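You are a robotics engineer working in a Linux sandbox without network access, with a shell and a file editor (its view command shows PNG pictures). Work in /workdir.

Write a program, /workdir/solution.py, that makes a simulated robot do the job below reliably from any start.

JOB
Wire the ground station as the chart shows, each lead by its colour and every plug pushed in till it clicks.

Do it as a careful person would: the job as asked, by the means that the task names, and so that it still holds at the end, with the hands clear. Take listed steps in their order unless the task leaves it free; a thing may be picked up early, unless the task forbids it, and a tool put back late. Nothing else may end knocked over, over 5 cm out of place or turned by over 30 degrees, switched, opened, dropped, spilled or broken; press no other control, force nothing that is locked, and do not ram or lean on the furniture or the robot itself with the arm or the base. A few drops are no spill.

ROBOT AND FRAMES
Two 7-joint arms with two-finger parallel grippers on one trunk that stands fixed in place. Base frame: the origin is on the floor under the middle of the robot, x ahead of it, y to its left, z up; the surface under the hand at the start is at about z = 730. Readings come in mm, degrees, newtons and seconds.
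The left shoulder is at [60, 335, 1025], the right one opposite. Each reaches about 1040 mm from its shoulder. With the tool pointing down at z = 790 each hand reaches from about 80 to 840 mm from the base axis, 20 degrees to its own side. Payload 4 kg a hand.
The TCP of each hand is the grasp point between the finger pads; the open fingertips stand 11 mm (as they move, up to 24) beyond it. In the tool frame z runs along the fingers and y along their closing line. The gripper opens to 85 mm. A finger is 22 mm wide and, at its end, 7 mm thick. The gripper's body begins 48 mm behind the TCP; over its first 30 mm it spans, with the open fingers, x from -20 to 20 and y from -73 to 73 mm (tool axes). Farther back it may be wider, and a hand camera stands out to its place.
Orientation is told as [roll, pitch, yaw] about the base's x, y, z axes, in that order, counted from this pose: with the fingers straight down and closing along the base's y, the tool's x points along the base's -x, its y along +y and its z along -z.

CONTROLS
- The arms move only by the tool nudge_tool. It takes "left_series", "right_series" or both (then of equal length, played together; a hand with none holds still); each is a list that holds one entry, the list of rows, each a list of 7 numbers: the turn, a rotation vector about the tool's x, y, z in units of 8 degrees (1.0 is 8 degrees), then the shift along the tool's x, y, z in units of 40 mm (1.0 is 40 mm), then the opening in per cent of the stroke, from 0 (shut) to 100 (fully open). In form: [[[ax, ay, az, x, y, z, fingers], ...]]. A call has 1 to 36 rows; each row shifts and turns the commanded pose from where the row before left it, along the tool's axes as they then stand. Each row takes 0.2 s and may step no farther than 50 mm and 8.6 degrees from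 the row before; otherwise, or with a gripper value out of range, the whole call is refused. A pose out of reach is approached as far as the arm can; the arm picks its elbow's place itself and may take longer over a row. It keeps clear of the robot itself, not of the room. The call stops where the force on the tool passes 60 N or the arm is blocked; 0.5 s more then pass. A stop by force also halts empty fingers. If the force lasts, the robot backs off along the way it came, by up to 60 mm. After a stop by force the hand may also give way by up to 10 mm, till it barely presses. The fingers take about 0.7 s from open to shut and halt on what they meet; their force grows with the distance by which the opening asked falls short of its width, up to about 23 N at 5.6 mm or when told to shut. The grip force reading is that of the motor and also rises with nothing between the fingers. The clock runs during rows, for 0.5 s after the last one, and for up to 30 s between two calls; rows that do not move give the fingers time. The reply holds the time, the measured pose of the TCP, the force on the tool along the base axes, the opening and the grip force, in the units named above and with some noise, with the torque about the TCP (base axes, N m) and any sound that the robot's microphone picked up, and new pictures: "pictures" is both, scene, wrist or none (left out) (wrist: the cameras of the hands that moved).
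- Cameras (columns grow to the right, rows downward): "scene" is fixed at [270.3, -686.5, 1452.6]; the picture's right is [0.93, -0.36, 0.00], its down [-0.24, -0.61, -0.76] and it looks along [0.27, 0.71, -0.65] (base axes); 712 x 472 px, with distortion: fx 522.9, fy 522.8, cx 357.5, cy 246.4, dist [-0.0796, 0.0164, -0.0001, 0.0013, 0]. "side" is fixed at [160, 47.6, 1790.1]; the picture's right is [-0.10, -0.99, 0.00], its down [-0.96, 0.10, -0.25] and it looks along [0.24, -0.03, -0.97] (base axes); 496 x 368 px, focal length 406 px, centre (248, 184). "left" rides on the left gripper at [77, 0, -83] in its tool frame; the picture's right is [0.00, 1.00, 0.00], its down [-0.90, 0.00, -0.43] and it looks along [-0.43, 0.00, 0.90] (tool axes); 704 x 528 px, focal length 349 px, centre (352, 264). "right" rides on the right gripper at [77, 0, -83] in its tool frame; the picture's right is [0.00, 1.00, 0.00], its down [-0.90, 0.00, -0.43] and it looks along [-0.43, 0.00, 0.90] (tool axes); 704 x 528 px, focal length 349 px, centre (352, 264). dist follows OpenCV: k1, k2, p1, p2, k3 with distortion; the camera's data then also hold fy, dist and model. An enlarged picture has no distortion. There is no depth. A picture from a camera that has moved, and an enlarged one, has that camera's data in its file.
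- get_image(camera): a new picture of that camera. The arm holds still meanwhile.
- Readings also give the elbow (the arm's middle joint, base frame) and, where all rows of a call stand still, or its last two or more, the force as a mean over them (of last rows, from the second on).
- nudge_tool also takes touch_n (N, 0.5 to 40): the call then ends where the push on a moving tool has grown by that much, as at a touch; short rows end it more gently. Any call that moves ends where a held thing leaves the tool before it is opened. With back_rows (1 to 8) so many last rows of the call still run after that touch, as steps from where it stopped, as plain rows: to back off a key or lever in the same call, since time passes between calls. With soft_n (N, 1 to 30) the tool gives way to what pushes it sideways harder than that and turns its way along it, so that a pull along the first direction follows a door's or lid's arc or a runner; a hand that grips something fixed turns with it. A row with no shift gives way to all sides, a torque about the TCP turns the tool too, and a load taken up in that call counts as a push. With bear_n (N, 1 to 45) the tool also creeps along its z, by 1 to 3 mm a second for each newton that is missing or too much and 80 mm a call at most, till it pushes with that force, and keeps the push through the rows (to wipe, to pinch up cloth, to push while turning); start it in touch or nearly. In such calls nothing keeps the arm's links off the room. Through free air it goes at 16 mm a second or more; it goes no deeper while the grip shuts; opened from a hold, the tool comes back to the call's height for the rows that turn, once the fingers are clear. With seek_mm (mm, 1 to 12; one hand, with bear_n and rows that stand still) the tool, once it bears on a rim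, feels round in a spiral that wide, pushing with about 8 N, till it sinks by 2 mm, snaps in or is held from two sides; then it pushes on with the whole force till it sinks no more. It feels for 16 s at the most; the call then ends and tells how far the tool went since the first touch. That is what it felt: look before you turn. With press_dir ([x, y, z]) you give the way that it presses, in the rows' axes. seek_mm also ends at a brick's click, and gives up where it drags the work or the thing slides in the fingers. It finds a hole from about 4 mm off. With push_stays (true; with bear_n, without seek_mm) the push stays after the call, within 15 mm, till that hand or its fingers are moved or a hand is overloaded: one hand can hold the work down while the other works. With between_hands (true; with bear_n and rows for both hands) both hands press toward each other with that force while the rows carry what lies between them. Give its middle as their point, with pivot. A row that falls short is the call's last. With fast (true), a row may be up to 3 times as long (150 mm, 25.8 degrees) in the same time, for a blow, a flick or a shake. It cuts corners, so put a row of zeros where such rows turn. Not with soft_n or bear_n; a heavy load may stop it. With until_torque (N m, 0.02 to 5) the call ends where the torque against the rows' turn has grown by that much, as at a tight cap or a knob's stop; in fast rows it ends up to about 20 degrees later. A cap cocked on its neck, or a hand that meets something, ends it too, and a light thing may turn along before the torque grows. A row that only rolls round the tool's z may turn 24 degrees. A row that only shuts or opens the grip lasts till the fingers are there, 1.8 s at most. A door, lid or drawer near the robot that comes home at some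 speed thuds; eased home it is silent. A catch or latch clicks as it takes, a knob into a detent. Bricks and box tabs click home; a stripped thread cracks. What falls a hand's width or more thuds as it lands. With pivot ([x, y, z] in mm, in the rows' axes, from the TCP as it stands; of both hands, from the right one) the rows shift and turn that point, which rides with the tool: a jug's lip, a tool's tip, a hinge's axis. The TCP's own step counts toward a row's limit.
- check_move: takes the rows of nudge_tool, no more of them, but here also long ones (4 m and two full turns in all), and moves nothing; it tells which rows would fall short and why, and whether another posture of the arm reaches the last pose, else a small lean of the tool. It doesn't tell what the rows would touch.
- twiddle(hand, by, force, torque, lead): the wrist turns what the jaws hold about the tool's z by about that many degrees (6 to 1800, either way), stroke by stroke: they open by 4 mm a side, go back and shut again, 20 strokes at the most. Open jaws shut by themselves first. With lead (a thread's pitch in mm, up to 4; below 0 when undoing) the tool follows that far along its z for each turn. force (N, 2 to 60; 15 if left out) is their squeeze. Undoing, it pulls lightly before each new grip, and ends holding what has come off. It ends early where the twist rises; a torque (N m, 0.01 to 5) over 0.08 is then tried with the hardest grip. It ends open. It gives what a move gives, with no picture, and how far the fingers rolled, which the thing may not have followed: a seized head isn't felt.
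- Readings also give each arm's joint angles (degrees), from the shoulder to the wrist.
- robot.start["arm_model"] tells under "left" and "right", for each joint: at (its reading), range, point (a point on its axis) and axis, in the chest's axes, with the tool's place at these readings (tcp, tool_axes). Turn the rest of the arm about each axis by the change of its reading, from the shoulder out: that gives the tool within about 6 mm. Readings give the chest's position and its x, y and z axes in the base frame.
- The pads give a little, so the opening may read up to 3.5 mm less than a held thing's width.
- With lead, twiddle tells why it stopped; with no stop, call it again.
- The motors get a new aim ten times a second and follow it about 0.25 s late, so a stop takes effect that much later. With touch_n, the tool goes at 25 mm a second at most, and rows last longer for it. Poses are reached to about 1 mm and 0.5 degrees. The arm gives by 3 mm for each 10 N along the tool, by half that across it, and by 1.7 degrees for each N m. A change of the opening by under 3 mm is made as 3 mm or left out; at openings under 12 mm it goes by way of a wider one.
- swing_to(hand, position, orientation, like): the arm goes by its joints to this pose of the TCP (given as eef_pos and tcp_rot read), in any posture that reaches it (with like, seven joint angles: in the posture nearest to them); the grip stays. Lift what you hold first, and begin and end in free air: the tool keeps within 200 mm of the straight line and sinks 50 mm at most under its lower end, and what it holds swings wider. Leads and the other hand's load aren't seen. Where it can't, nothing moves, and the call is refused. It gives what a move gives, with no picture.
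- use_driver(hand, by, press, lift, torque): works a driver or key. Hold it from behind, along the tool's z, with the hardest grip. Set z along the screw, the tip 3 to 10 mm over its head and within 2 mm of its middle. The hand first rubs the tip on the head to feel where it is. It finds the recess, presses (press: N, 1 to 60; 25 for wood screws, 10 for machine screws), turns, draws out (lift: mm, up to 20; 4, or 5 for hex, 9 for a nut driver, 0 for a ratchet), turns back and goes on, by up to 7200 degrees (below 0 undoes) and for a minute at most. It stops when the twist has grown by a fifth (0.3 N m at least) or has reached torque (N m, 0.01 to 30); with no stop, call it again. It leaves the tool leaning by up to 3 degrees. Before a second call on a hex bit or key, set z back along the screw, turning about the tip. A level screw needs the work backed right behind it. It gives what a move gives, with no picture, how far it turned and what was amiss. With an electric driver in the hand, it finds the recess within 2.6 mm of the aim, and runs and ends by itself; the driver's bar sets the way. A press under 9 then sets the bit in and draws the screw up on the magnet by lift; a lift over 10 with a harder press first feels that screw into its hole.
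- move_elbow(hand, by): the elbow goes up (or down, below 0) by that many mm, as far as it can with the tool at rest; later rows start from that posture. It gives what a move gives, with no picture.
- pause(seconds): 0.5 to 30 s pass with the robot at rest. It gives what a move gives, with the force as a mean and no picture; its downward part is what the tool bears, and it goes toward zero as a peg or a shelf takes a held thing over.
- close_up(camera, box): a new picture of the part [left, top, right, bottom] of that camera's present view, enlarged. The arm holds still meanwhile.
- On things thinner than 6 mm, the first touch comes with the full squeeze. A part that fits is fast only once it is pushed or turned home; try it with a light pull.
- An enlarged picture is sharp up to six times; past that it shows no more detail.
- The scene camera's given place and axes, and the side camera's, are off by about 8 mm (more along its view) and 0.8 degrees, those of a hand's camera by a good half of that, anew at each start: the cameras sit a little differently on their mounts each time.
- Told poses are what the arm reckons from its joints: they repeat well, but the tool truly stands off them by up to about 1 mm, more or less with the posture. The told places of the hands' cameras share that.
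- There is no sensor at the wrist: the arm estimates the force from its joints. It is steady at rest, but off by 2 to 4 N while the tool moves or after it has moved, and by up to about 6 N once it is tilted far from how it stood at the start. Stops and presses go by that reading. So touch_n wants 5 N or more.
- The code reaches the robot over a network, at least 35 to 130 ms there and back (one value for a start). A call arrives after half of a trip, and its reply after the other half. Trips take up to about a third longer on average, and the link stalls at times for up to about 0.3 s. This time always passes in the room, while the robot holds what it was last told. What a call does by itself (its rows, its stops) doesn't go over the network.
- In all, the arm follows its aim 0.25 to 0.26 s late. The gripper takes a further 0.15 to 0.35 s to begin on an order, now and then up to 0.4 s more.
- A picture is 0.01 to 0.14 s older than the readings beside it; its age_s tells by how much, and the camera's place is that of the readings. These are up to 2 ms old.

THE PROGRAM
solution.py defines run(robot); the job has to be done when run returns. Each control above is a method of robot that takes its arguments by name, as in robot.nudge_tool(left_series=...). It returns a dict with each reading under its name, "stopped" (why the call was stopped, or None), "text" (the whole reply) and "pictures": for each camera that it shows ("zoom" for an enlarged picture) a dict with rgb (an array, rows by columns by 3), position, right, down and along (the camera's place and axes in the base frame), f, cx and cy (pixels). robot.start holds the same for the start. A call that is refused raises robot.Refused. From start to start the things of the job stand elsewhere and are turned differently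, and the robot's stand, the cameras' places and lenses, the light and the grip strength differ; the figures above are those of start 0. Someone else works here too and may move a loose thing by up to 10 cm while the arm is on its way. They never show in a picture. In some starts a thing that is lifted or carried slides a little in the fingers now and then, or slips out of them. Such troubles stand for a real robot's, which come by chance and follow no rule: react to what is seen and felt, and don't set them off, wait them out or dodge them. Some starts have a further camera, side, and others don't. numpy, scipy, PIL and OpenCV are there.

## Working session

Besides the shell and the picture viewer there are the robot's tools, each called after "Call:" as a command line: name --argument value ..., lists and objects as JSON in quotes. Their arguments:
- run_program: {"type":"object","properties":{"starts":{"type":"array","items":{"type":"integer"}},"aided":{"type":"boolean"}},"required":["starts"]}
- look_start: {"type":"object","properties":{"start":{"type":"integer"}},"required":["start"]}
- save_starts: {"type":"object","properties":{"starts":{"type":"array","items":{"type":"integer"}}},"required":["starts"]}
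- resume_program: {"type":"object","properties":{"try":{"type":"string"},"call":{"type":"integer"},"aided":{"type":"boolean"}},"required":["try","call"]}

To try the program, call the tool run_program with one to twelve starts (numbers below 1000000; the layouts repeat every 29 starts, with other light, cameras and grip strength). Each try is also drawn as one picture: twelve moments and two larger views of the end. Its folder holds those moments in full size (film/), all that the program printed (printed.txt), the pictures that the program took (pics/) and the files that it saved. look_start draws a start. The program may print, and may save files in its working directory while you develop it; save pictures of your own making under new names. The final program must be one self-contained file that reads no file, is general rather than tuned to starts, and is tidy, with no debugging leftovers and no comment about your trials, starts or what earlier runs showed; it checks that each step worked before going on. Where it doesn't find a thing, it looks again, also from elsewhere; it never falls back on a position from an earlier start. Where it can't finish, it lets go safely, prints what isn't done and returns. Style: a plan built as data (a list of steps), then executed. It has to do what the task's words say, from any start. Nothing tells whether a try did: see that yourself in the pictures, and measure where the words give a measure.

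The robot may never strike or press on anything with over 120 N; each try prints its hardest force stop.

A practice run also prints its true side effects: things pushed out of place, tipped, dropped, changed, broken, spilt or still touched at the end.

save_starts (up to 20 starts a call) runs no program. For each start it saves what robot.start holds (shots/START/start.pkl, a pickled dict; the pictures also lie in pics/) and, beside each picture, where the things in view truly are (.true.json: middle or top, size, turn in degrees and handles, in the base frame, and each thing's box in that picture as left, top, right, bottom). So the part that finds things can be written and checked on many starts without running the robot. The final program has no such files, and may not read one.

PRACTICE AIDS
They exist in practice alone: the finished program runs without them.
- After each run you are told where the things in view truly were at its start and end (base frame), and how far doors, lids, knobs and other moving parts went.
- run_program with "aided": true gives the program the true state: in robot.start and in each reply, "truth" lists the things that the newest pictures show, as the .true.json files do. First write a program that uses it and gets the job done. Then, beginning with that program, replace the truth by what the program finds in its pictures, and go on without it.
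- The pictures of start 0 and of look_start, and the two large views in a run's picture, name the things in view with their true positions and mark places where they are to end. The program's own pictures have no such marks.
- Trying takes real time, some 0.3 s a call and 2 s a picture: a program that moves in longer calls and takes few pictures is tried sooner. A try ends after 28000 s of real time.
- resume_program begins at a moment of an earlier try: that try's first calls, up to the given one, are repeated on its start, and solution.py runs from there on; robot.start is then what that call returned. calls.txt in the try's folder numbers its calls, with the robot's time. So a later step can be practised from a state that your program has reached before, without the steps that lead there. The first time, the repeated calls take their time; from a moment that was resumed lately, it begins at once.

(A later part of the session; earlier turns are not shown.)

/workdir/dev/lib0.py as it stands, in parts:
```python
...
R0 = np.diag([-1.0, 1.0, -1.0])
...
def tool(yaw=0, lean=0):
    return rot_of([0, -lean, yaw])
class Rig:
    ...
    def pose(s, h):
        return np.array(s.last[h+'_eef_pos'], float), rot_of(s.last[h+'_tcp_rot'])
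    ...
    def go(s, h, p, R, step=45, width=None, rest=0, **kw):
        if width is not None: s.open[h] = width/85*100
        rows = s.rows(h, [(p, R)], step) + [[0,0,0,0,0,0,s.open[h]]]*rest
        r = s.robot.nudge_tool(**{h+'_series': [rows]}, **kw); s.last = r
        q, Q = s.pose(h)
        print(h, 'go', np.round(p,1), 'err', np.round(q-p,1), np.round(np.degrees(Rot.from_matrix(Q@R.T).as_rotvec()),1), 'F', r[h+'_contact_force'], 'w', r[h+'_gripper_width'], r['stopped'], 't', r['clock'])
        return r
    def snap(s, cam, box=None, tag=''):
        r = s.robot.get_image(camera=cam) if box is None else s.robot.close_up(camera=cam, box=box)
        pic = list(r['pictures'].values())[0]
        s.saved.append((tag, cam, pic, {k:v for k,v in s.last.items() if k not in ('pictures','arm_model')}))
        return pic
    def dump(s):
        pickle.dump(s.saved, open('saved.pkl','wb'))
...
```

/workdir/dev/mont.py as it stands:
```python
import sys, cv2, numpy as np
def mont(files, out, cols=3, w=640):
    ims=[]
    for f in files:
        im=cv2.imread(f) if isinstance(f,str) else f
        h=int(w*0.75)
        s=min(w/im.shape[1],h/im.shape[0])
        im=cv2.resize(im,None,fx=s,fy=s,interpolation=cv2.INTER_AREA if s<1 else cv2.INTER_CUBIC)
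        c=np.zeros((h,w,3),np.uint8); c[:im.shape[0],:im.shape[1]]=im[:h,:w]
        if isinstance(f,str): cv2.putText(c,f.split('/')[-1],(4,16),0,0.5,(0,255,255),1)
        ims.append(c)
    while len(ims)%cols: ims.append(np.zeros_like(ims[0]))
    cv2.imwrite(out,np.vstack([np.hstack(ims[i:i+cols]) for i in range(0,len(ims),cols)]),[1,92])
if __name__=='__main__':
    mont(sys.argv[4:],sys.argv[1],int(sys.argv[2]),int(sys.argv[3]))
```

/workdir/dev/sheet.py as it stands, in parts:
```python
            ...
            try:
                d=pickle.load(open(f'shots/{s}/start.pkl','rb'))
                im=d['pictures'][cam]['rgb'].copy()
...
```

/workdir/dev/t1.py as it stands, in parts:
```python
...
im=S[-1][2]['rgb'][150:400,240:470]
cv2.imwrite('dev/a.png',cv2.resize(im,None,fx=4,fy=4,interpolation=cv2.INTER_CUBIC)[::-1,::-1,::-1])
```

View /workdir/dev/m.jpg

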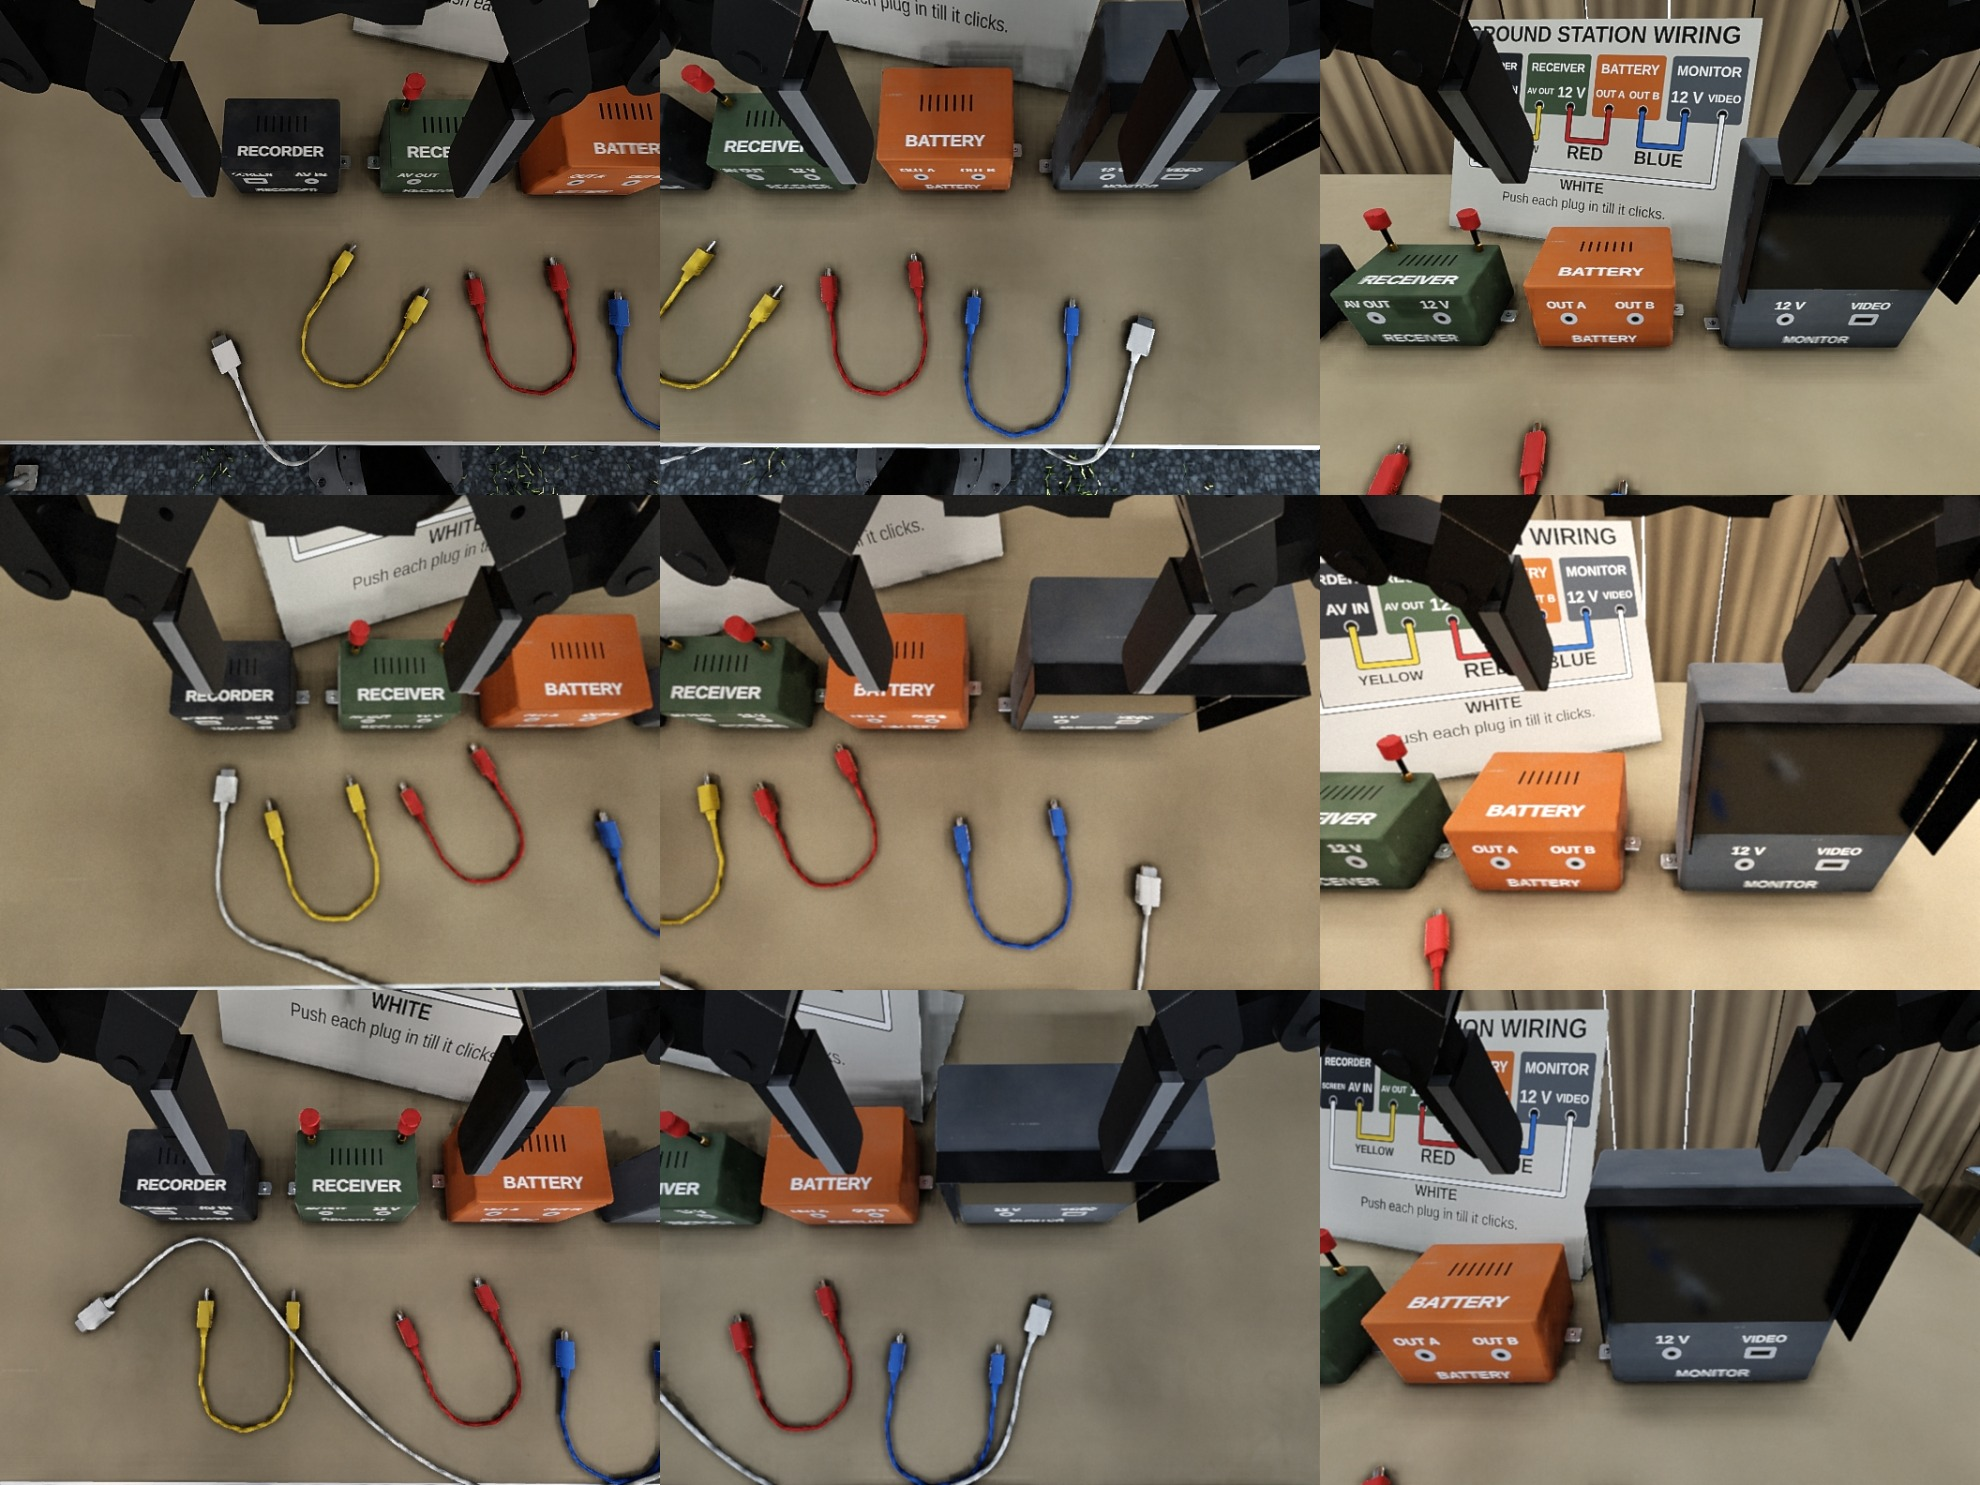

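```bash
cd /workdir; cat > dev/v0.py <<'EOF'
import numpy as np, cv2, pickle
from scipy.spatial.transform import Rotation as Rot
from scipy.optimize import least_squares
from scipy import ndimage as ndi
from lib0 import rot_of
class View:
    def __init__(s, pic, hand, last):
        s.rgb=pic['rgb']; s.f=pic['f']; s.c=np.array([pic['cx']-.5,pic['cy']-.5]); s.hand=hand
        s.p0=np.array(pic['position']); A=np.array([pic['right'],pic['down'],pic['along']]).T
        U,_,Vt=np.linalg.svd(A); s.R0=U@Vt
        s.p=s.p0; s.R=s.R0; s.last=last
    def mount(s,m):
        s.p=s.p0+s.R0@m[:3]; s.R=s.R0@Rot.from_rotvec(np.radians(m[3:])).as_matrix()
    def project(s,X):
        Y=(np.asarray(X)-s.p)@s.R
        return Y[...,:2]/np.maximum(Y[...,2:],1e-3)*s.f+s.c
    def ray(s,uv):
        uv=(np.asarray(uv,float)-s.c)/s.f
        return np.concatenate([uv,np.ones(uv.shape[:-1]+(1,))],-1)@s.R.T
    def hit(s,uv,axis,val):
        d=s.ray(uv); return s.p+d*((val-s.p[axis])/d[...,axis])[...,None]
    def sample(s,img,X):
        uv=s.project(X).astype(np.float32)
        return cv2.remap(img,uv[...,0],uv[...,1],cv2.INTER_CUBIC,borderMode=cv2.BORDER_CONSTANT)
def face(x,ys,zs):
    Y,Z=np.meshgrid(ys,zs); return np.stack([np.full_like(Y,x),Y,Z],-1)
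ZS=765
def templ(kind,res):
    hy=15 if kind=='rect' else 11
    ys=np.arange(-hy,hy+1e-6,res/4); zs=np.arange(-10,10+1e-6,res/4); Y,Z=np.meshgrid(ys,zs)
    if kind=='rect': T=((abs(Y)<12.5)&(abs(Z)<7))&~((abs(Y)<8)&(abs(Z)<3))
    else: r=np.hypot(Y,Z); T=(r<7.5)&(r>2.8)
    return ndi.gaussian_filter(T.astype(np.float32),0.8/res*4)[::4,::4]
def cands(v):
    g=v.rgb.min(2).astype(np.float32); res=0.6; out=[]
    ys=np.arange(-450,450,res); zs=np.arange(ZS-15,ZS+15,res)
    for kind in ('round','rect'):
        T=templ(kind,res); xs=np.arange(v.p[0]+60,v.p[0]+450,4.0); M=[];A=[]
        for x in xs:
            m=cv2.matchTemplate(v.sample(g,face(x,ys,zs)),T,cv2.TM_CCOEFF_NORMED)
            M.append(m.max(0)); A.append(m.argmax(0))
        M=np.array(M); pk=(M==ndi.maximum_filter(M,(9,30)))&(M>0.7)
        for i,j in zip(*np.nonzero(pk)):
            out.append((kind,np.array([xs[i],ys[j+T.shape[1]//2],zs[A[i][j]+T.shape[0]//2]]),M[i,j]))
    return out
def refine(v,kind,X):
    g=v.rgb.min(2).astype(np.float32); res=0.125
    ys=X[1]+np.arange(-17,17,res); zs=X[2]+np.arange(-11,11,res)
    P=v.sample(g,face(X[0],ys,zs)); P=cv2.GaussianBlur(P,(0,0),2)
    Y,Z=np.meshgrid(ys-X[1],zs-X[2])
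    if kind=='round': r=np.hypot(Y,Z); hi=np.median(P[(r>4.5)&(r<6)]); lo=np.median(P[(r>9.5)&(r<11)])
    else: hi=np.median(P[(abs(Y)<10)&(abs(abs(Z)-5)<.7)]); lo=np.median(P[(abs(Y)>15)&(abs(Z)<7)])
    lab,n=ndi.label(ndi.binary_fill_holes(P>(hi+lo)/2))
    k=lab[len(zs)//2,len(ys)//2]
    if k==0: return None
    m=lab==k
    c=np.array([X[0],X[1]+Y[m].mean(),X[2]+Z[m].mean()])
    f=4 if kind=='round' else 12**.5
    return v.project(c),f*Y[m].std(),f*Z[m].std(),c
def load(path):
    return [View(p,c,l) for t,c,p,l in pickle.load(open(path,'rb'))]
EOF
cat > dev/t3.py <<'EOF'
import sys; sys.path.insert(0,'dev')
from v0 import *
np.set_printoptions(precision=1,suppress=True,linewidth=150)
for s in (0,14,20,22,26,27):
    V=load(f'runs/004_start{s}/saved.pkl')
    if s==0: V+=load('runs/003_start0/saved.pkl')[:8]
    pts=[];obs=[]
    for i,v in enumerate(V):
        for kind,X,sc in cands(v):
            if sc<0.8: continue
            r=refine(v,kind,X)
            if r is None: continue
            Xh=v.hit(r[0],2,ZS)
            for k,(kk,P) in enumerate(pts):
                if kk==kind and abs(P[1]-Xh[1])<18 and abs(P[0]-Xh[0])<30: break
            else: k=len(pts); pts.append((kind,Xh))
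            obs.append((i,k,r,sc))
    cnt=np.bincount([o[1] for o in obs]); 
    def res(x):
        for v in V: v.mount(x[:6] if v.hand=='left' else x[6:12])
        P=x[12:].reshape(-1,3)
        e=[(V[i].project(P[k])-r[0])/V[i].f*np.linalg.norm(P[k]-V[i].p)/0.4 for i,k,r,sc in obs]
        return np.r_[np.ravel(e),x[:12]/np.tile([4,4,4,.45,.45,.45],2),(P[:,2]-ZS)/30]
    x=least_squares(res,np.r_[np.zeros(12),np.ravel([p for k,p in pts])],loss='soft_l1').x
    e=res(x)[:2*len(obs)]*.4
    print('start',s,'n',len(obs),'rms mm %.2f max %.2f'%(e.std(),abs(e).max()),'mount',np.round(x[:12],2))
    P=x[12:].reshape(-1,3)
    for k in np.argsort(-P[:,1]):
        sz=[refine(V[i],pts[k][0],P[k]) for i,kk,r,sc in obs if kk==k]
        print('  ',pts[k][0],P[k],cnt[k],np.median([q[1:3] for q in sz if q],0).round(2), 'sc %.2f'%np.mean([sc for i,kk,r,sc in obs if kk==k]))
EOF
time python3 dev/t3.py
```

```text
start 0 n 92 rms mm 0.35 max 1.40 mount [ 2.2  2.3  0.4 -0.5 -0.3  0.2 -1.1  3.4 -1.  -0.2 -0.   0.3]
   rect [524.5 248.8 772.2] 8 [24.1 14.3] sc 0.95
   round [524.6 188.9 772.1] 11 [15.6 15.6] sc 0.95
   round [524.7  78.7 772.4] 15 [15.4 15.4] sc 0.96
   round [524.8  18.8 772.4] 13 [15.4 15.4] sc 0.92
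   round [524.8 -96.  772.8] 16 [15.4 15.5] sc 0.94
   round [ 524.8 -155.8  773. ] 14 [15.4 15.5] sc 0.93
   round [ 525.  -290.1  772.9] 9 [15.3 15.8] sc 0.88
   rect [ 524.8 -359.7  773.2] 6 [23.7 14.3] sc 0.93
start 14 n 71 rms mm 0.29 max 1.82 mount [ 1.8  3.8 -2.  -0.2 -0.1 -0.1  1.6 -1.3  6.6 -0.3  0.4  0. ]
   rect [524.3 250.5 771.5] 7 [23.9 14.1] sc 0.94
   round [524.4 190.5 771. ] 7 [15.4 15.6] sc 0.95
   round [524.5  80.7 771.1] 10 [15.4 15.4] sc 0.96
   round [524.6  20.7 770.8] 9 [15.4 15.4] sc 0.91
   round [524.7 -94.5 770.5] 12 [15.3 15.6] sc 0.92
   round [ 524.8 -154.7  770.2] 11 [15.6 15.5] sc 0.91
   round [ 524.8 -290.2  769.9] 8 [15.5 15.5] sc 0.87
   rect [ 524.7 -360.3  769.9] 5 [23.8 14. ] sc 0.93
   rect [ 528.6 -374.3  765. ] 2 [24.9 14.3] sc 0.91
start 20 n 60 rms mm 2.41 max 15.79 mount [ -3.2  -1.6 -18.4  -0.3   0.3   0.2  -0.3   2.9   4.   -0.2   0.4   0. ]
   rect [674.5 198.9 770.7] 8 [24.4 15. ] sc 0.96
   round [674.5 138.7 771. ] 7 [16.1 16.3] sc 0.97
   round [675.1  28.7 771.1] 8 [15.9 15.9] sc 0.97
   round [712.   11.1 765. ] 1 [17.2 13.9] sc 0.81
   round [675.1 -31.2 771.3] 8 [16. 16.] sc 0.93
   round [ 675.5 -146.2  771.4] 8 [15.9 16. ] sc 0.95
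   round [ 675.8 -206.1  771.5] 9 [16.  16.1] sc 0.94
   round [ 676.3 -340.9  772. ] 6 [16. 16.] sc 0.89
   round [ 714.  -373.4  765. ] 1 [16.6 13.8] sc 0.81
   rect [ 676.9 -410.9  771.8] 2 [24.2 14.7] sc 0.96
   rect [ 687.  -433.9  765. ] 2 [25.2 14.9] sc 0.90
start 22 n 58 rms mm 0.26 max 0.78 mount [ 3.7  3.8 -7.1 -0.  -0.3  0.5  8.9  4.8 -0.2  0.1 -0.2 -0.6]
   rect [475.  300.2 771.7] 4 [24.4 15.5] sc 0.94
   round [475.3 240.6 771.3] 6 [16.1 16.6] sc 0.91
   round [475.3 130.9 771.9] 10 [15.8 16.3] sc 0.91
   round [489.7  97.5 765. ] 1 [16.5 13.7] sc 0.80
   round [475.2  71.1 771.9] 9 [15.8 16.3] sc 0.92
   round [475.1 -43.4 772. ] 10 [15.9 16.3] sc 0.92
   round [ 475.1 -103.1  772. ] 9 [15.7 16.2] sc 0.91
   round [ 475.  -237.5  772.2] 5 [15.7 16. ] sc 0.90
   rect [ 475.1 -307.2  772. ] 4 [24.1 14.7] sc 0.95
start 26 n 58 rms mm 0.11 max 0.40 mount [ 5.5 -2.1 -0.8 -0.4 -0.3 -0.1 -3.8 -2.3  3.1 -0.6  0.   0.5]
   rect [474.5 350.1 769.5] 5 [24.1 14.5] sc 0.94
   round [474.4 290.  769.6] 5 [15.7 15.9] sc 0.95
   round [474.4 179.8 770. ] 6 [15.6 15.7] sc 0.94
   round [474.3 119.8 770.3] 8 [15.5 15.8] sc 0.91
   round [474.3   4.6 770.4] 11 [15.9 16.1] sc 0.90
   round [474.3 -55.4 770.6] 10 [15.8 16.1] sc 0.91
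   round [ 474.3 -190.6  770.7] 7 [15.8 15.9] sc 0.89
   rect [ 474.1 -260.6  771. ] 6 [24.1 14.5] sc 0.91
start 27 n 59 rms mm 0.27 max 1.11 mount [ -1.3  -6.9 -11.9  -0.1  -0.6  -0.2  -5.   -2.3  -5.2   0.4  -0.5   0.3]
   rect [477.1 351.9 769.6] 4 [24.4 14.6] sc 0.96
   round [476.8 291.9 769.9] 5 [15.8 16.3] sc 0.95
   round [480.6 193.1 765. ] 1 [16.4 16.1] sc 0.81
   round [476.8 182.1 770.2] 5 [15.6 15.9] sc 0.96
   round [480.6 132.2 765. ] 2 [16.7 16.2] sc 0.83
   round [477.  122.2 770. ] 7 [15.7 16.2] sc 0.94
   round [477.1   6.7 770.4] 12 [15.9 16.2] sc 0.91
   round [477.1 -53.6 770.6] 10 [15.8 16.3] sc 0.93
   round [ 492.2 -162.1  765. ] 1 [16.7 13.4] sc 0.81
   round [ 477.1 -188.7  771.1] 7 [15.9 16.2] sc 0.91
   rect [ 477.1 -258.8  771.3] 5 [24.3 15.1] sc 0.91
real	1m19.728s
user	1m13.026s
sys	0m8.350s
```

```bash
cd /workdir; cat > dev/t4.py <<'EOF'
import sys; sys.path.insert(0,'dev')
from v0 import *
V=load('runs/003_start0/saved.pkl')
m=np.array([-1.1,3.4,-1.,-0.2,-0.,0.3])
def top(v,c,yaw,z,L=40,W=16,res=0.1):
    a=np.array([np.cos(np.radians(yaw)),np.sin(np.radians(yaw)),0]); b=np.array([-a[1],a[0],0])
    S,T=np.meshgrid(np.arange(-L,L,res),np.arange(W,-W,-res))
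    im=v.sample(v.rgb,np.array([c[0],c[1],z])+S[...,None]*a+T[...,None]*b).copy()
    for s in range(-L,L,5):
        x=int((s+L)/res); cv2.line(im,(x,0),(x,25),(0,255,255),1); cv2.putText(im,str(s),(x+2,20),0,.4,(0,255,255))
        for t in range(-15,16,5): cv2.circle(im,(x,int((W-t)/res)),1,(0,255,255),-1)
    return im
for v in V: v.mount(m)
rows=[]
for i,c,yaw in ((11,(421,17),0),(11,(403,-30),-21),(9,(454,-226),-2)):
    rows.append(np.hstack([top(V[i],c,yaw,z) for z in (742.5,736.5)]))
cv2.imwrite('dev/a.png',np.vstack(rows)[...,::-1])
EOF
python3 dev/t4.py
```

```text
(no output)
```

View /workdir/dev/a.png

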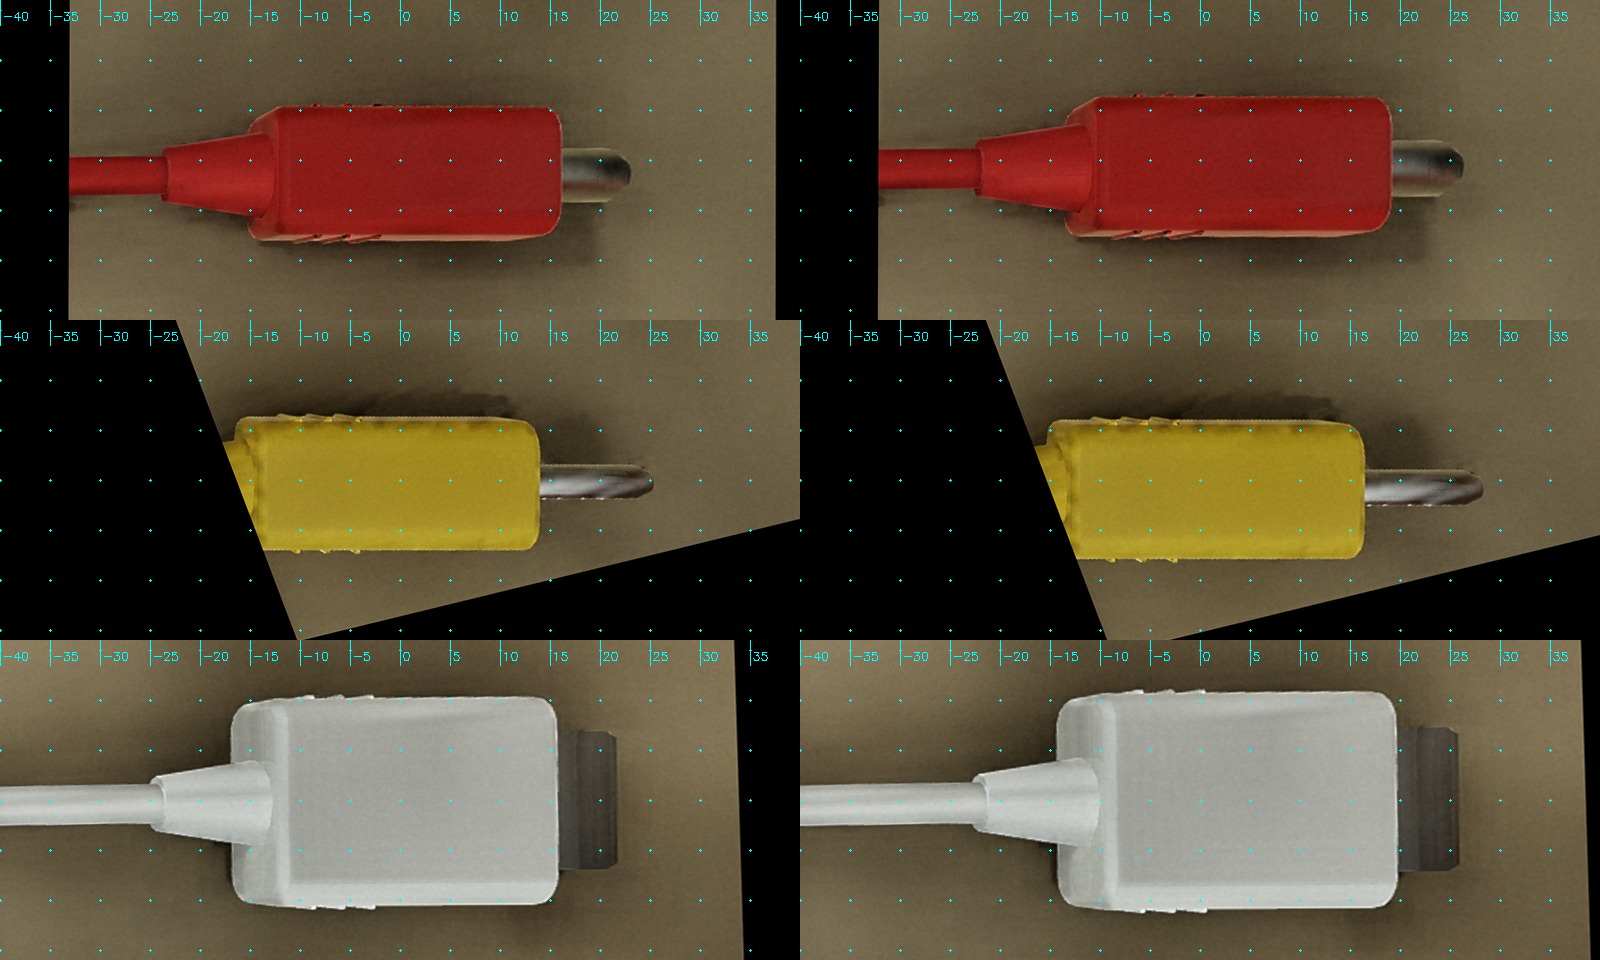

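```bash
cd /workdir; cat > dev/t5.py <<'EOF'
import sys,json; sys.path.insert(0,'dev')
from v0 import *
charts=[]
for s in range(29):
    d=pickle.load(open(f'shots/{s}/start.pkl','rb'))
    best=None
    xs=np.arange(400,800,2.);ys=np.arange(-300,300,2.)
    X,Y=np.meshgrid(xs,ys); acc=np.zeros(X.shape); n=0
    for c in ('left','right','side','scene'):
        v=View(d['pictures'][c],c,None)
        im=v.sample(v.rgb,np.stack([X,Y,np.full_like(X,810)],-1)); h=cv2.cvtColor(im,cv2.COLOR_RGB2HSV)
        acc+=(h[...,0]>5)&(h[...,0]<15)&(h[...,1]>170)&(h[...,2]>90)
    a=cv2.boxFilter(acc,-1,(40,60)); i,j=np.unravel_index(a.argmax(),a.shape)
    print(s,(round(xs[j]-40),round(ys[i]+375)),end='; ')
    # chart
    ch=None
    for c in ('left','right','side','scene'):
        for t in json.load(open(f'shots/{s}/pics/000_{c}.true.json'))['things']:
            if t['name']=='wiring chart': ch=t
    best=None
    for c in ('scene','side'):
        v=View(d['pictures'][c],c,None)
        if ch is None: continue
        yaw=np.radians(ch['yaw']+90); f=np.array([np.cos(yaw),np.sin(yaw),0]); l=np.array([-f[1],f[0],0])
        S,T=np.meshgrid(np.linspace(230,-230,320),np.linspace(1,0.15,170))
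        P=np.array(ch['centre'][:2]+[730])+S[...,None]*l+(-96+T[...,None]*100)*f+T[...,None]*np.array([0,0,265])
        im=v.sample(v.rgb,P); h=cv2.cvtColor(im,cv2.COLOR_RGB2HSV)
        sc=min(((h[...,0]>100)&(h[...,0]<120)&(h[...,1]>150)).sum(),((h[...,0]>18)&(h[...,0]<32)&(h[...,1]>150)&(h[...,2]>120)).sum())*np.sqrt(cv2.Laplacian(im,cv2.CV_32F).std())
        if best is None or sc>best[0]: best=(sc,im)
    im=best[1].copy() if best else np.zeros((170,320,3),np.uint8); cv2.putText(im,str(s),(2,160),0,.6,(255,255,0),2); charts.append(im)
charts.append(charts[0]*0)
cv2.imwrite('dev/m.jpg',np.vstack([np.hstack(charts[i:i+5]) for i in range(0,30,5)])[...,::-1])
EOF
python3 dev/t5.py
```

```text
0 (540, 257); 1 (524, 261); 2 (542, 355); 3 (478, 251); 4 (588, 259); 5 (556, 353); 6 (616, 403); 7 (602, 253); 8 (592, 355); 9 (524, 299); 10 (570, 269); 11 (576, 301); 12 (620, 245); 13 (520, 201); 14 (520, 255); 15 (600, 355); 16 (620, 365); 17 (572, 355); 18 (642, 301); 19 (612, 255); 20 (660, 199); 21 (580, 297); 22 (490, 313); 23 (692, 357); 24 (638, 195); 25 (630, 357); 26 (470, 351); 27 (482, 383); 28 (496, 257); 
```

View /workdir/dev/m.jpg

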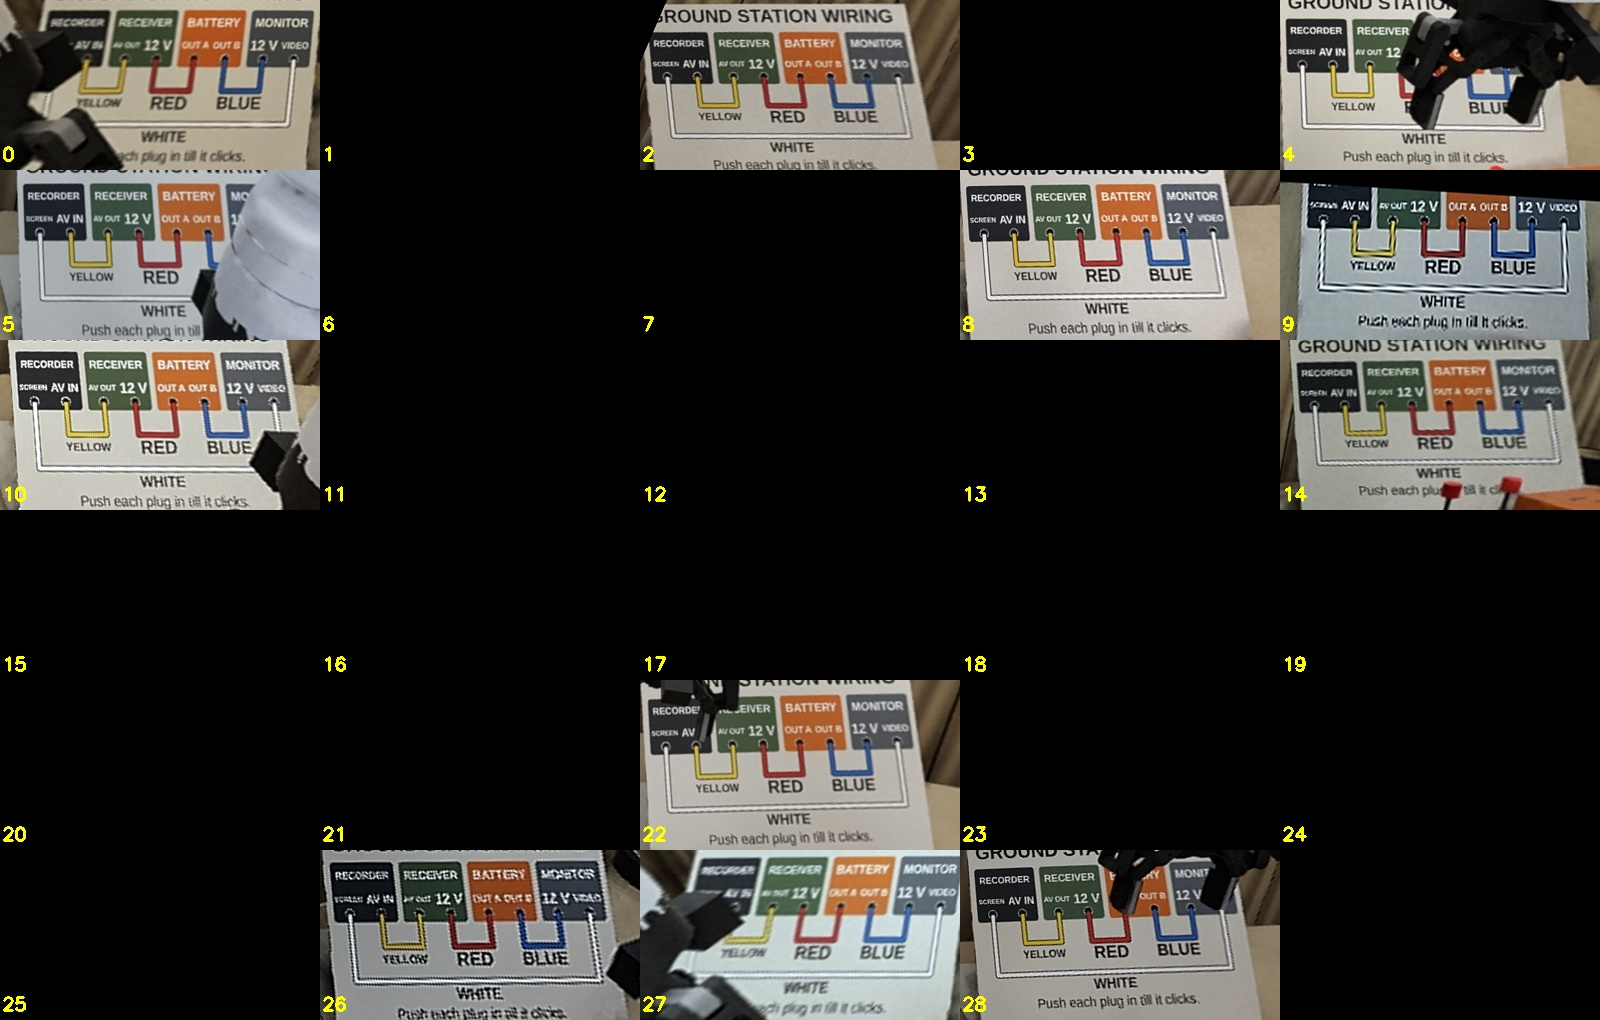

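```bash
cd /workdir; cat > dev/e3.py <<'EOF'
def brief(r,h):
    t=[l for l in r['text'].split('\n') if not any(l.startswith(k) for k in ('left_','right_','chest','clock','left j','right j'))]
    print('   ',t, r[h+'_eef_pos'], r[h+'_contact_force'], r[h+'_gripper_width'], [k for k in r if not k.startswith(('left','right','chest'))])
def run(robot):
    g = Rig(robot); h='left'
    G=np.array([0,0,22.5])
    def plug(c,yaw,lean,pin):
        a=np.array([np.cos(np.radians(yaw)),np.sin(np.radians(yaw)),0]); R=tool(yaw,lean)
        return np.array([c[0],c[1],736.5])+a*(10-pin)/2-R@G,R
    p,R=plug((437,58),-21,20,14)
    g.go(h,p+[0,0,60],R,width=26); g.snap(h)
    g.go(h,p+[0,0,10],R); g.snap(h)
    r=g.go(h,p+[0,0,-4],R,touch_n=6); brief(r,h)
    g.go(h,p,R)
    r=g.go(h,p,R,width=0,rest=4); brief(r,h); g.snap(h)
    g.go(h,p+[0,0,40],R); g.snap(h); g.snap(h,[264,230,440,362])
    S=np.array([524.6,188.9,772.1]); R=tool(0,20)
    home=S-[14,0,0]-R@G
    g.go(h,home-[45,0,0],R); g.snap(h); g.snap(h,[264,230,440,362])
    g.go('right',[480,-10,850],tool(90,30)); g.snap('right'); g.snap('right',[264,160,440,292])
    g.go(h,home-[18,0,0],R); g.go(h,home-[18,0,0],R); g.snap(h,[264,230,440,362]); g.snap('right',[264,160,440,292])
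    r=g.go(h,home+[3,0,0],R,step=2,touch_n=8); brief(r,h)
    g.snap(h,[264,230,440,362]); g.snap('right',[264,160,440,292])
    g.dump()
EOF
cat dev/lib0.py dev/e3.py > solution.py
cat > dev/show.py <<'EOF'
import pickle, sys, cv2
sys.path.insert(0,'dev')
from mont import mont
S=pickle.load(open(sys.argv[1]+'/saved.pkl','rb'))
idx=eval(sys.argv[2]) if len(sys.argv)>2 else range(len(S))
ims=[]
for i in idx:
    if i>=len(S): continue
    im=S[i][2]['rgb'][...,::-1]
    im=(im[::-1,::-1] if S[i][1] in('left','right') else im).copy(); cv2.putText(im,f'{i} {S[i][1]} {S[i][0]}',(4,24),0,.8,(0,255,255),2); ims.append(im)
cols=int(sys.argv[3]) if len(sys.argv)>3 else 4
mont(ims,'dev/m.jpg',cols,int(sys.argv[4]) if len(sys.argv)>4 else 480)
EOF
```

```text
(no output)
```

Call:
run_program --starts '[0]'

```text
start 0: the program ran to its end; ended at 18 s after 24 calls; force stops 0; side effects: station yellow lead a is still touched; picture: runs/005_start0/film.png
truly, at the start (base frame, mm): yellow lead middle [346.0, 42.0, 733.0]; yellow plug middle [437.0, 58.0, 736.0], turned -111.0 degrees; yellow plug middle [403.0, -30.0, 736.0], turned -111.0 degrees; red lead middle [343.0, -30.0, 734.0]; red plug middle [421.0, 17.0, 736.0], turned -90.0 degrees; red plug middle [419.0, -78.0, 736.0], turned -91.0 degrees; blue lead middle [336.0, -245.0, 733.0]; blue plug middle [392.0, -169.0, 736.0], turned -70.0 degrees; blue plug middle [428.0, -267.0, 736.0], turned -70.0 degrees; white lead middle [323.0, 89.0, 733.0]; white plug middle [457.0, 404.0, 736.0], turned -90.0 degrees; white plug middle [454.0, -226.0, 736.0], turned -92.0 degrees; wiring chart middle [810.0, 24.0, 863.0], turned -88.0 degrees
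truly, at the end (base frame, mm): yellow lead middle [409.0, 121.0, 747.0]; yellow plug middle [507.0, 190.0, 770.0], turned -90.0 degrees; yellow plug middle [402.0, -10.0, 737.0], turned -167.0 degrees; red lead middle [346.0, -19.0, 734.0]; red plug middle [426.0, 28.0, 737.0], turned -94.0 degrees; red plug middle [419.0, -78.0, 736.0], turned -95.0 degrees; blue lead middle [336.0, -245.0, 733.0]; blue plug middle [392.0, -169.0, 736.0], turned -70.0 degrees; blue plug middle [428.0, -267.0, 736.0], turned -70.0 degrees; white lead middle [323.0, 89.0, 733.0]; white plug middle [457.0, 404.0, 736.0], turned -90.0 degrees; white plug middle [454.0, -226.0, 736.0], turned -92.0 degrees; wiring chart middle [810.0, 24.0, 863.0], turned -88.0 degrees
left go [427.9  61.5 817.6] err [0.2 0.5 0.1] [-0.  -0.1  0.2] F [0.1, 1.9, -0.6] w 25.6 None t 2.0
left go [427.9  61.5 767.6] err [ 0.2  0.1 -0.4] [-0.  -0.1 -0.4] F [0.8, 1.6, 0.1] w 25.6 None t 3.1
left go [427.9  61.5 753.6] err [-0.  -0.9  2.8] [0.2 0.2 0.2] F [-0.7, 0.3, 0.8] w 25.6 stopped in row 1 (left hand): the force on the tool changed by as much as was asked; the commanded pose now lies on the row's line, as far along as the tool got t 4.6
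    ["stopped in row 1 (left hand): the force on the tool changed by as much as was asked; the commanded pose now lies on the row's line, as far along as the tool got"] [427.9, 60.6, 756.4] [-0.7, 0.3, 0.8] 25.6 ['stopped', 'text', 'clock', 'stopped in row 1 (left hand)', 'pictures']
left go [427.9  61.5 757.6] err [-0.2  0.2 -0.1] [-0.1 -0.2 -0.3] F [0.2, 1.5, 0.0] w 25.6 None t 5.4
left go [427.9  61.5 757.6] err [ 0.4  0.  -0. ] [-0.1 -0.2  0.2] F [0.1, 1.7, 0.2] w 13.2 None t 6.9
    [] [428.3, 61.5, 757.6] [0.1, 1.7, 0.2] 13.2 ['stopped', 'text', 'clock', 'pictures']
left go [427.9  61.5 797.6] err [ 0.8 -0.8  0.9] [ 0.1  0.2 -0.2] F [1.6, 0.9, -1.2] w 13.2 None t 8.3
left go [457.9 188.9 793.2] err [-1.4  0.9 -0.7] [-0.2  0.1 -0.1] F [-0.2, 2.2, -1.2] w 12.8 None t 9.7
right go [480 -10 850] err [  0.7 -16.6  16.3] [-1.8  1.9 -6.3] F [-0.6, -1.2, 1.4] w 85.2 None t 13.6
left go [484.9 188.9 793.2] err [-0.3  0.1 -0.8] [ 0.3  0.1 -0.1] F [-0.6, 1.3, -1.0] w 12.8 None t 14.4
left go [484.9 188.9 793.2] err [ 1.2 -0.2  1.3] [-0.2  0.2  0.5] F [-0.3, 1.9, -1.9] w 12.8 None t 15.2
left go [505.9 188.9 793.2] err [-8.9  1.1 -1.8] [ 0.3  0.1 -0.1] F [-0.6, 1.1, -2.8] w 12.8 stopped in row 9 (left hand): the force on the tool changed by as much as was asked; the commanded pose now lies on the row's line, as far along as the tool got t 17.7
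    ["stopped in row 9 (left hand): the force on the tool changed by as much as was asked; the commanded pose now lies on the row's line, as far along as the tool got"] [497.0, 190.0, 791.4] [-0.6, 1.1, -2.8] 12.8 ['stopped', 'text', 'clock', 'stopped in row 9 (left hand)', 'pictures']
```

```bash
cd /workdir; python3 dev/show.py runs/005_start0 "[1,2,3,4,5,6,7,8,9,10,11,12]"
```

```text
(no output)
```

View /workdir/dev/m.jpg

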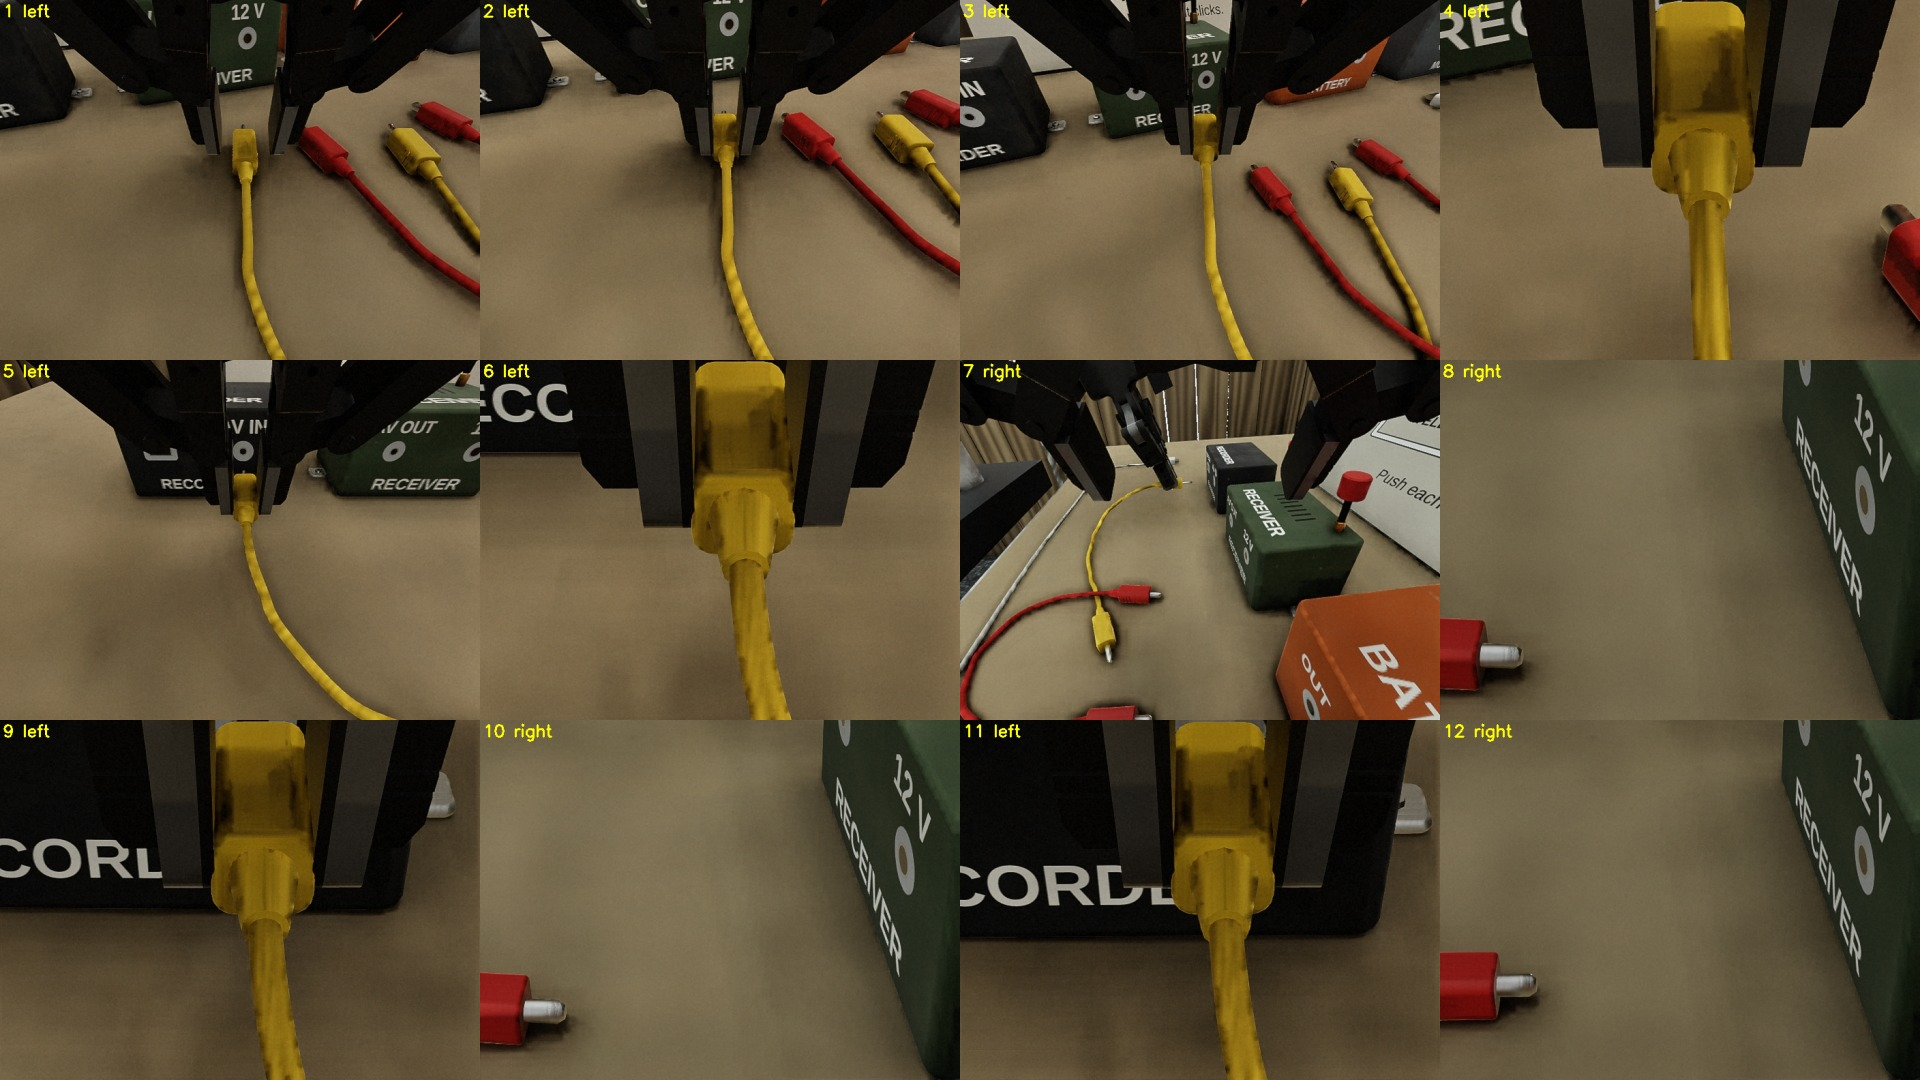

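```bash
cd /workdir; cat > dev/e4.py <<'EOF'
def brief(r,h,tag=''):
    t=[l for l in r['text'].split('\n') if not any(l.startswith(k) for k in ('left_','right_','chest','clock','left j','right j'))]
    print(tag,r['clock'],[x[:260] for x in t], r[h+'_eef_pos'], r[h+'_tcp_rot'], r[h+'_contact_force'], r[h+'_gripper_width'], [k for k in r if not k.startswith(('left','right','chest','stopped','text','clock','pictures'))])
def run(robot):
    g = Rig(robot); h='left'; g.open[h]=0
    p,R=g.pose(h); d=[float(v) for v in R.T@[1,0,0]]
    def step(v,n=1,rest=0,h='left',**kw):
        R=g.pose(h)[1]
        rows=[[0,0,0]+[float(x) for x in R.T@np.array(v)/40/n]+[g.open[h]]]*n+[[0]*6+[g.open[h]]]*rest
        g.last=robot.nudge_tool(**{h+'_series':[rows]},**kw); brief(g.last,h,str(v)); return g.last
    for i in range(5):
        r=step([2,0,0],2,3)
        if 'click' in r['text']: break
    g.snap(h,[264,264,440,396])
    step([-2,0,0],2,3); step([-2,0,0],2,3)
    g.open[h]=30; step([0,0,0],1,3)
    step([-10,0,30],2); g.snap(h)
    for i in range(3): step([0,0,0])
    for i in range(3): step([0,1,0])
    for i in range(3): step([0,0,10])
    g.go('left',[400,250,950],tool(0,0))
    g.go('right',[440,-100,950],tool(0,10),width=13)
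    g.go('right',[440,-290,850],tool(0,10))
    g.go('right',[440,-290,793],tool(0,10))
    r=g.go('right',[510,-290,793],tool(0,10),step=4,touch_n=6)
    g.go('left',[440,0,960],tool(-90,45)); g.snap('left'); g.snap('left',[252,180,452,330])
    g.dump()
EOF
cat dev/lib0.py dev/e4.py > solution.py
```

```text
(no output)
```

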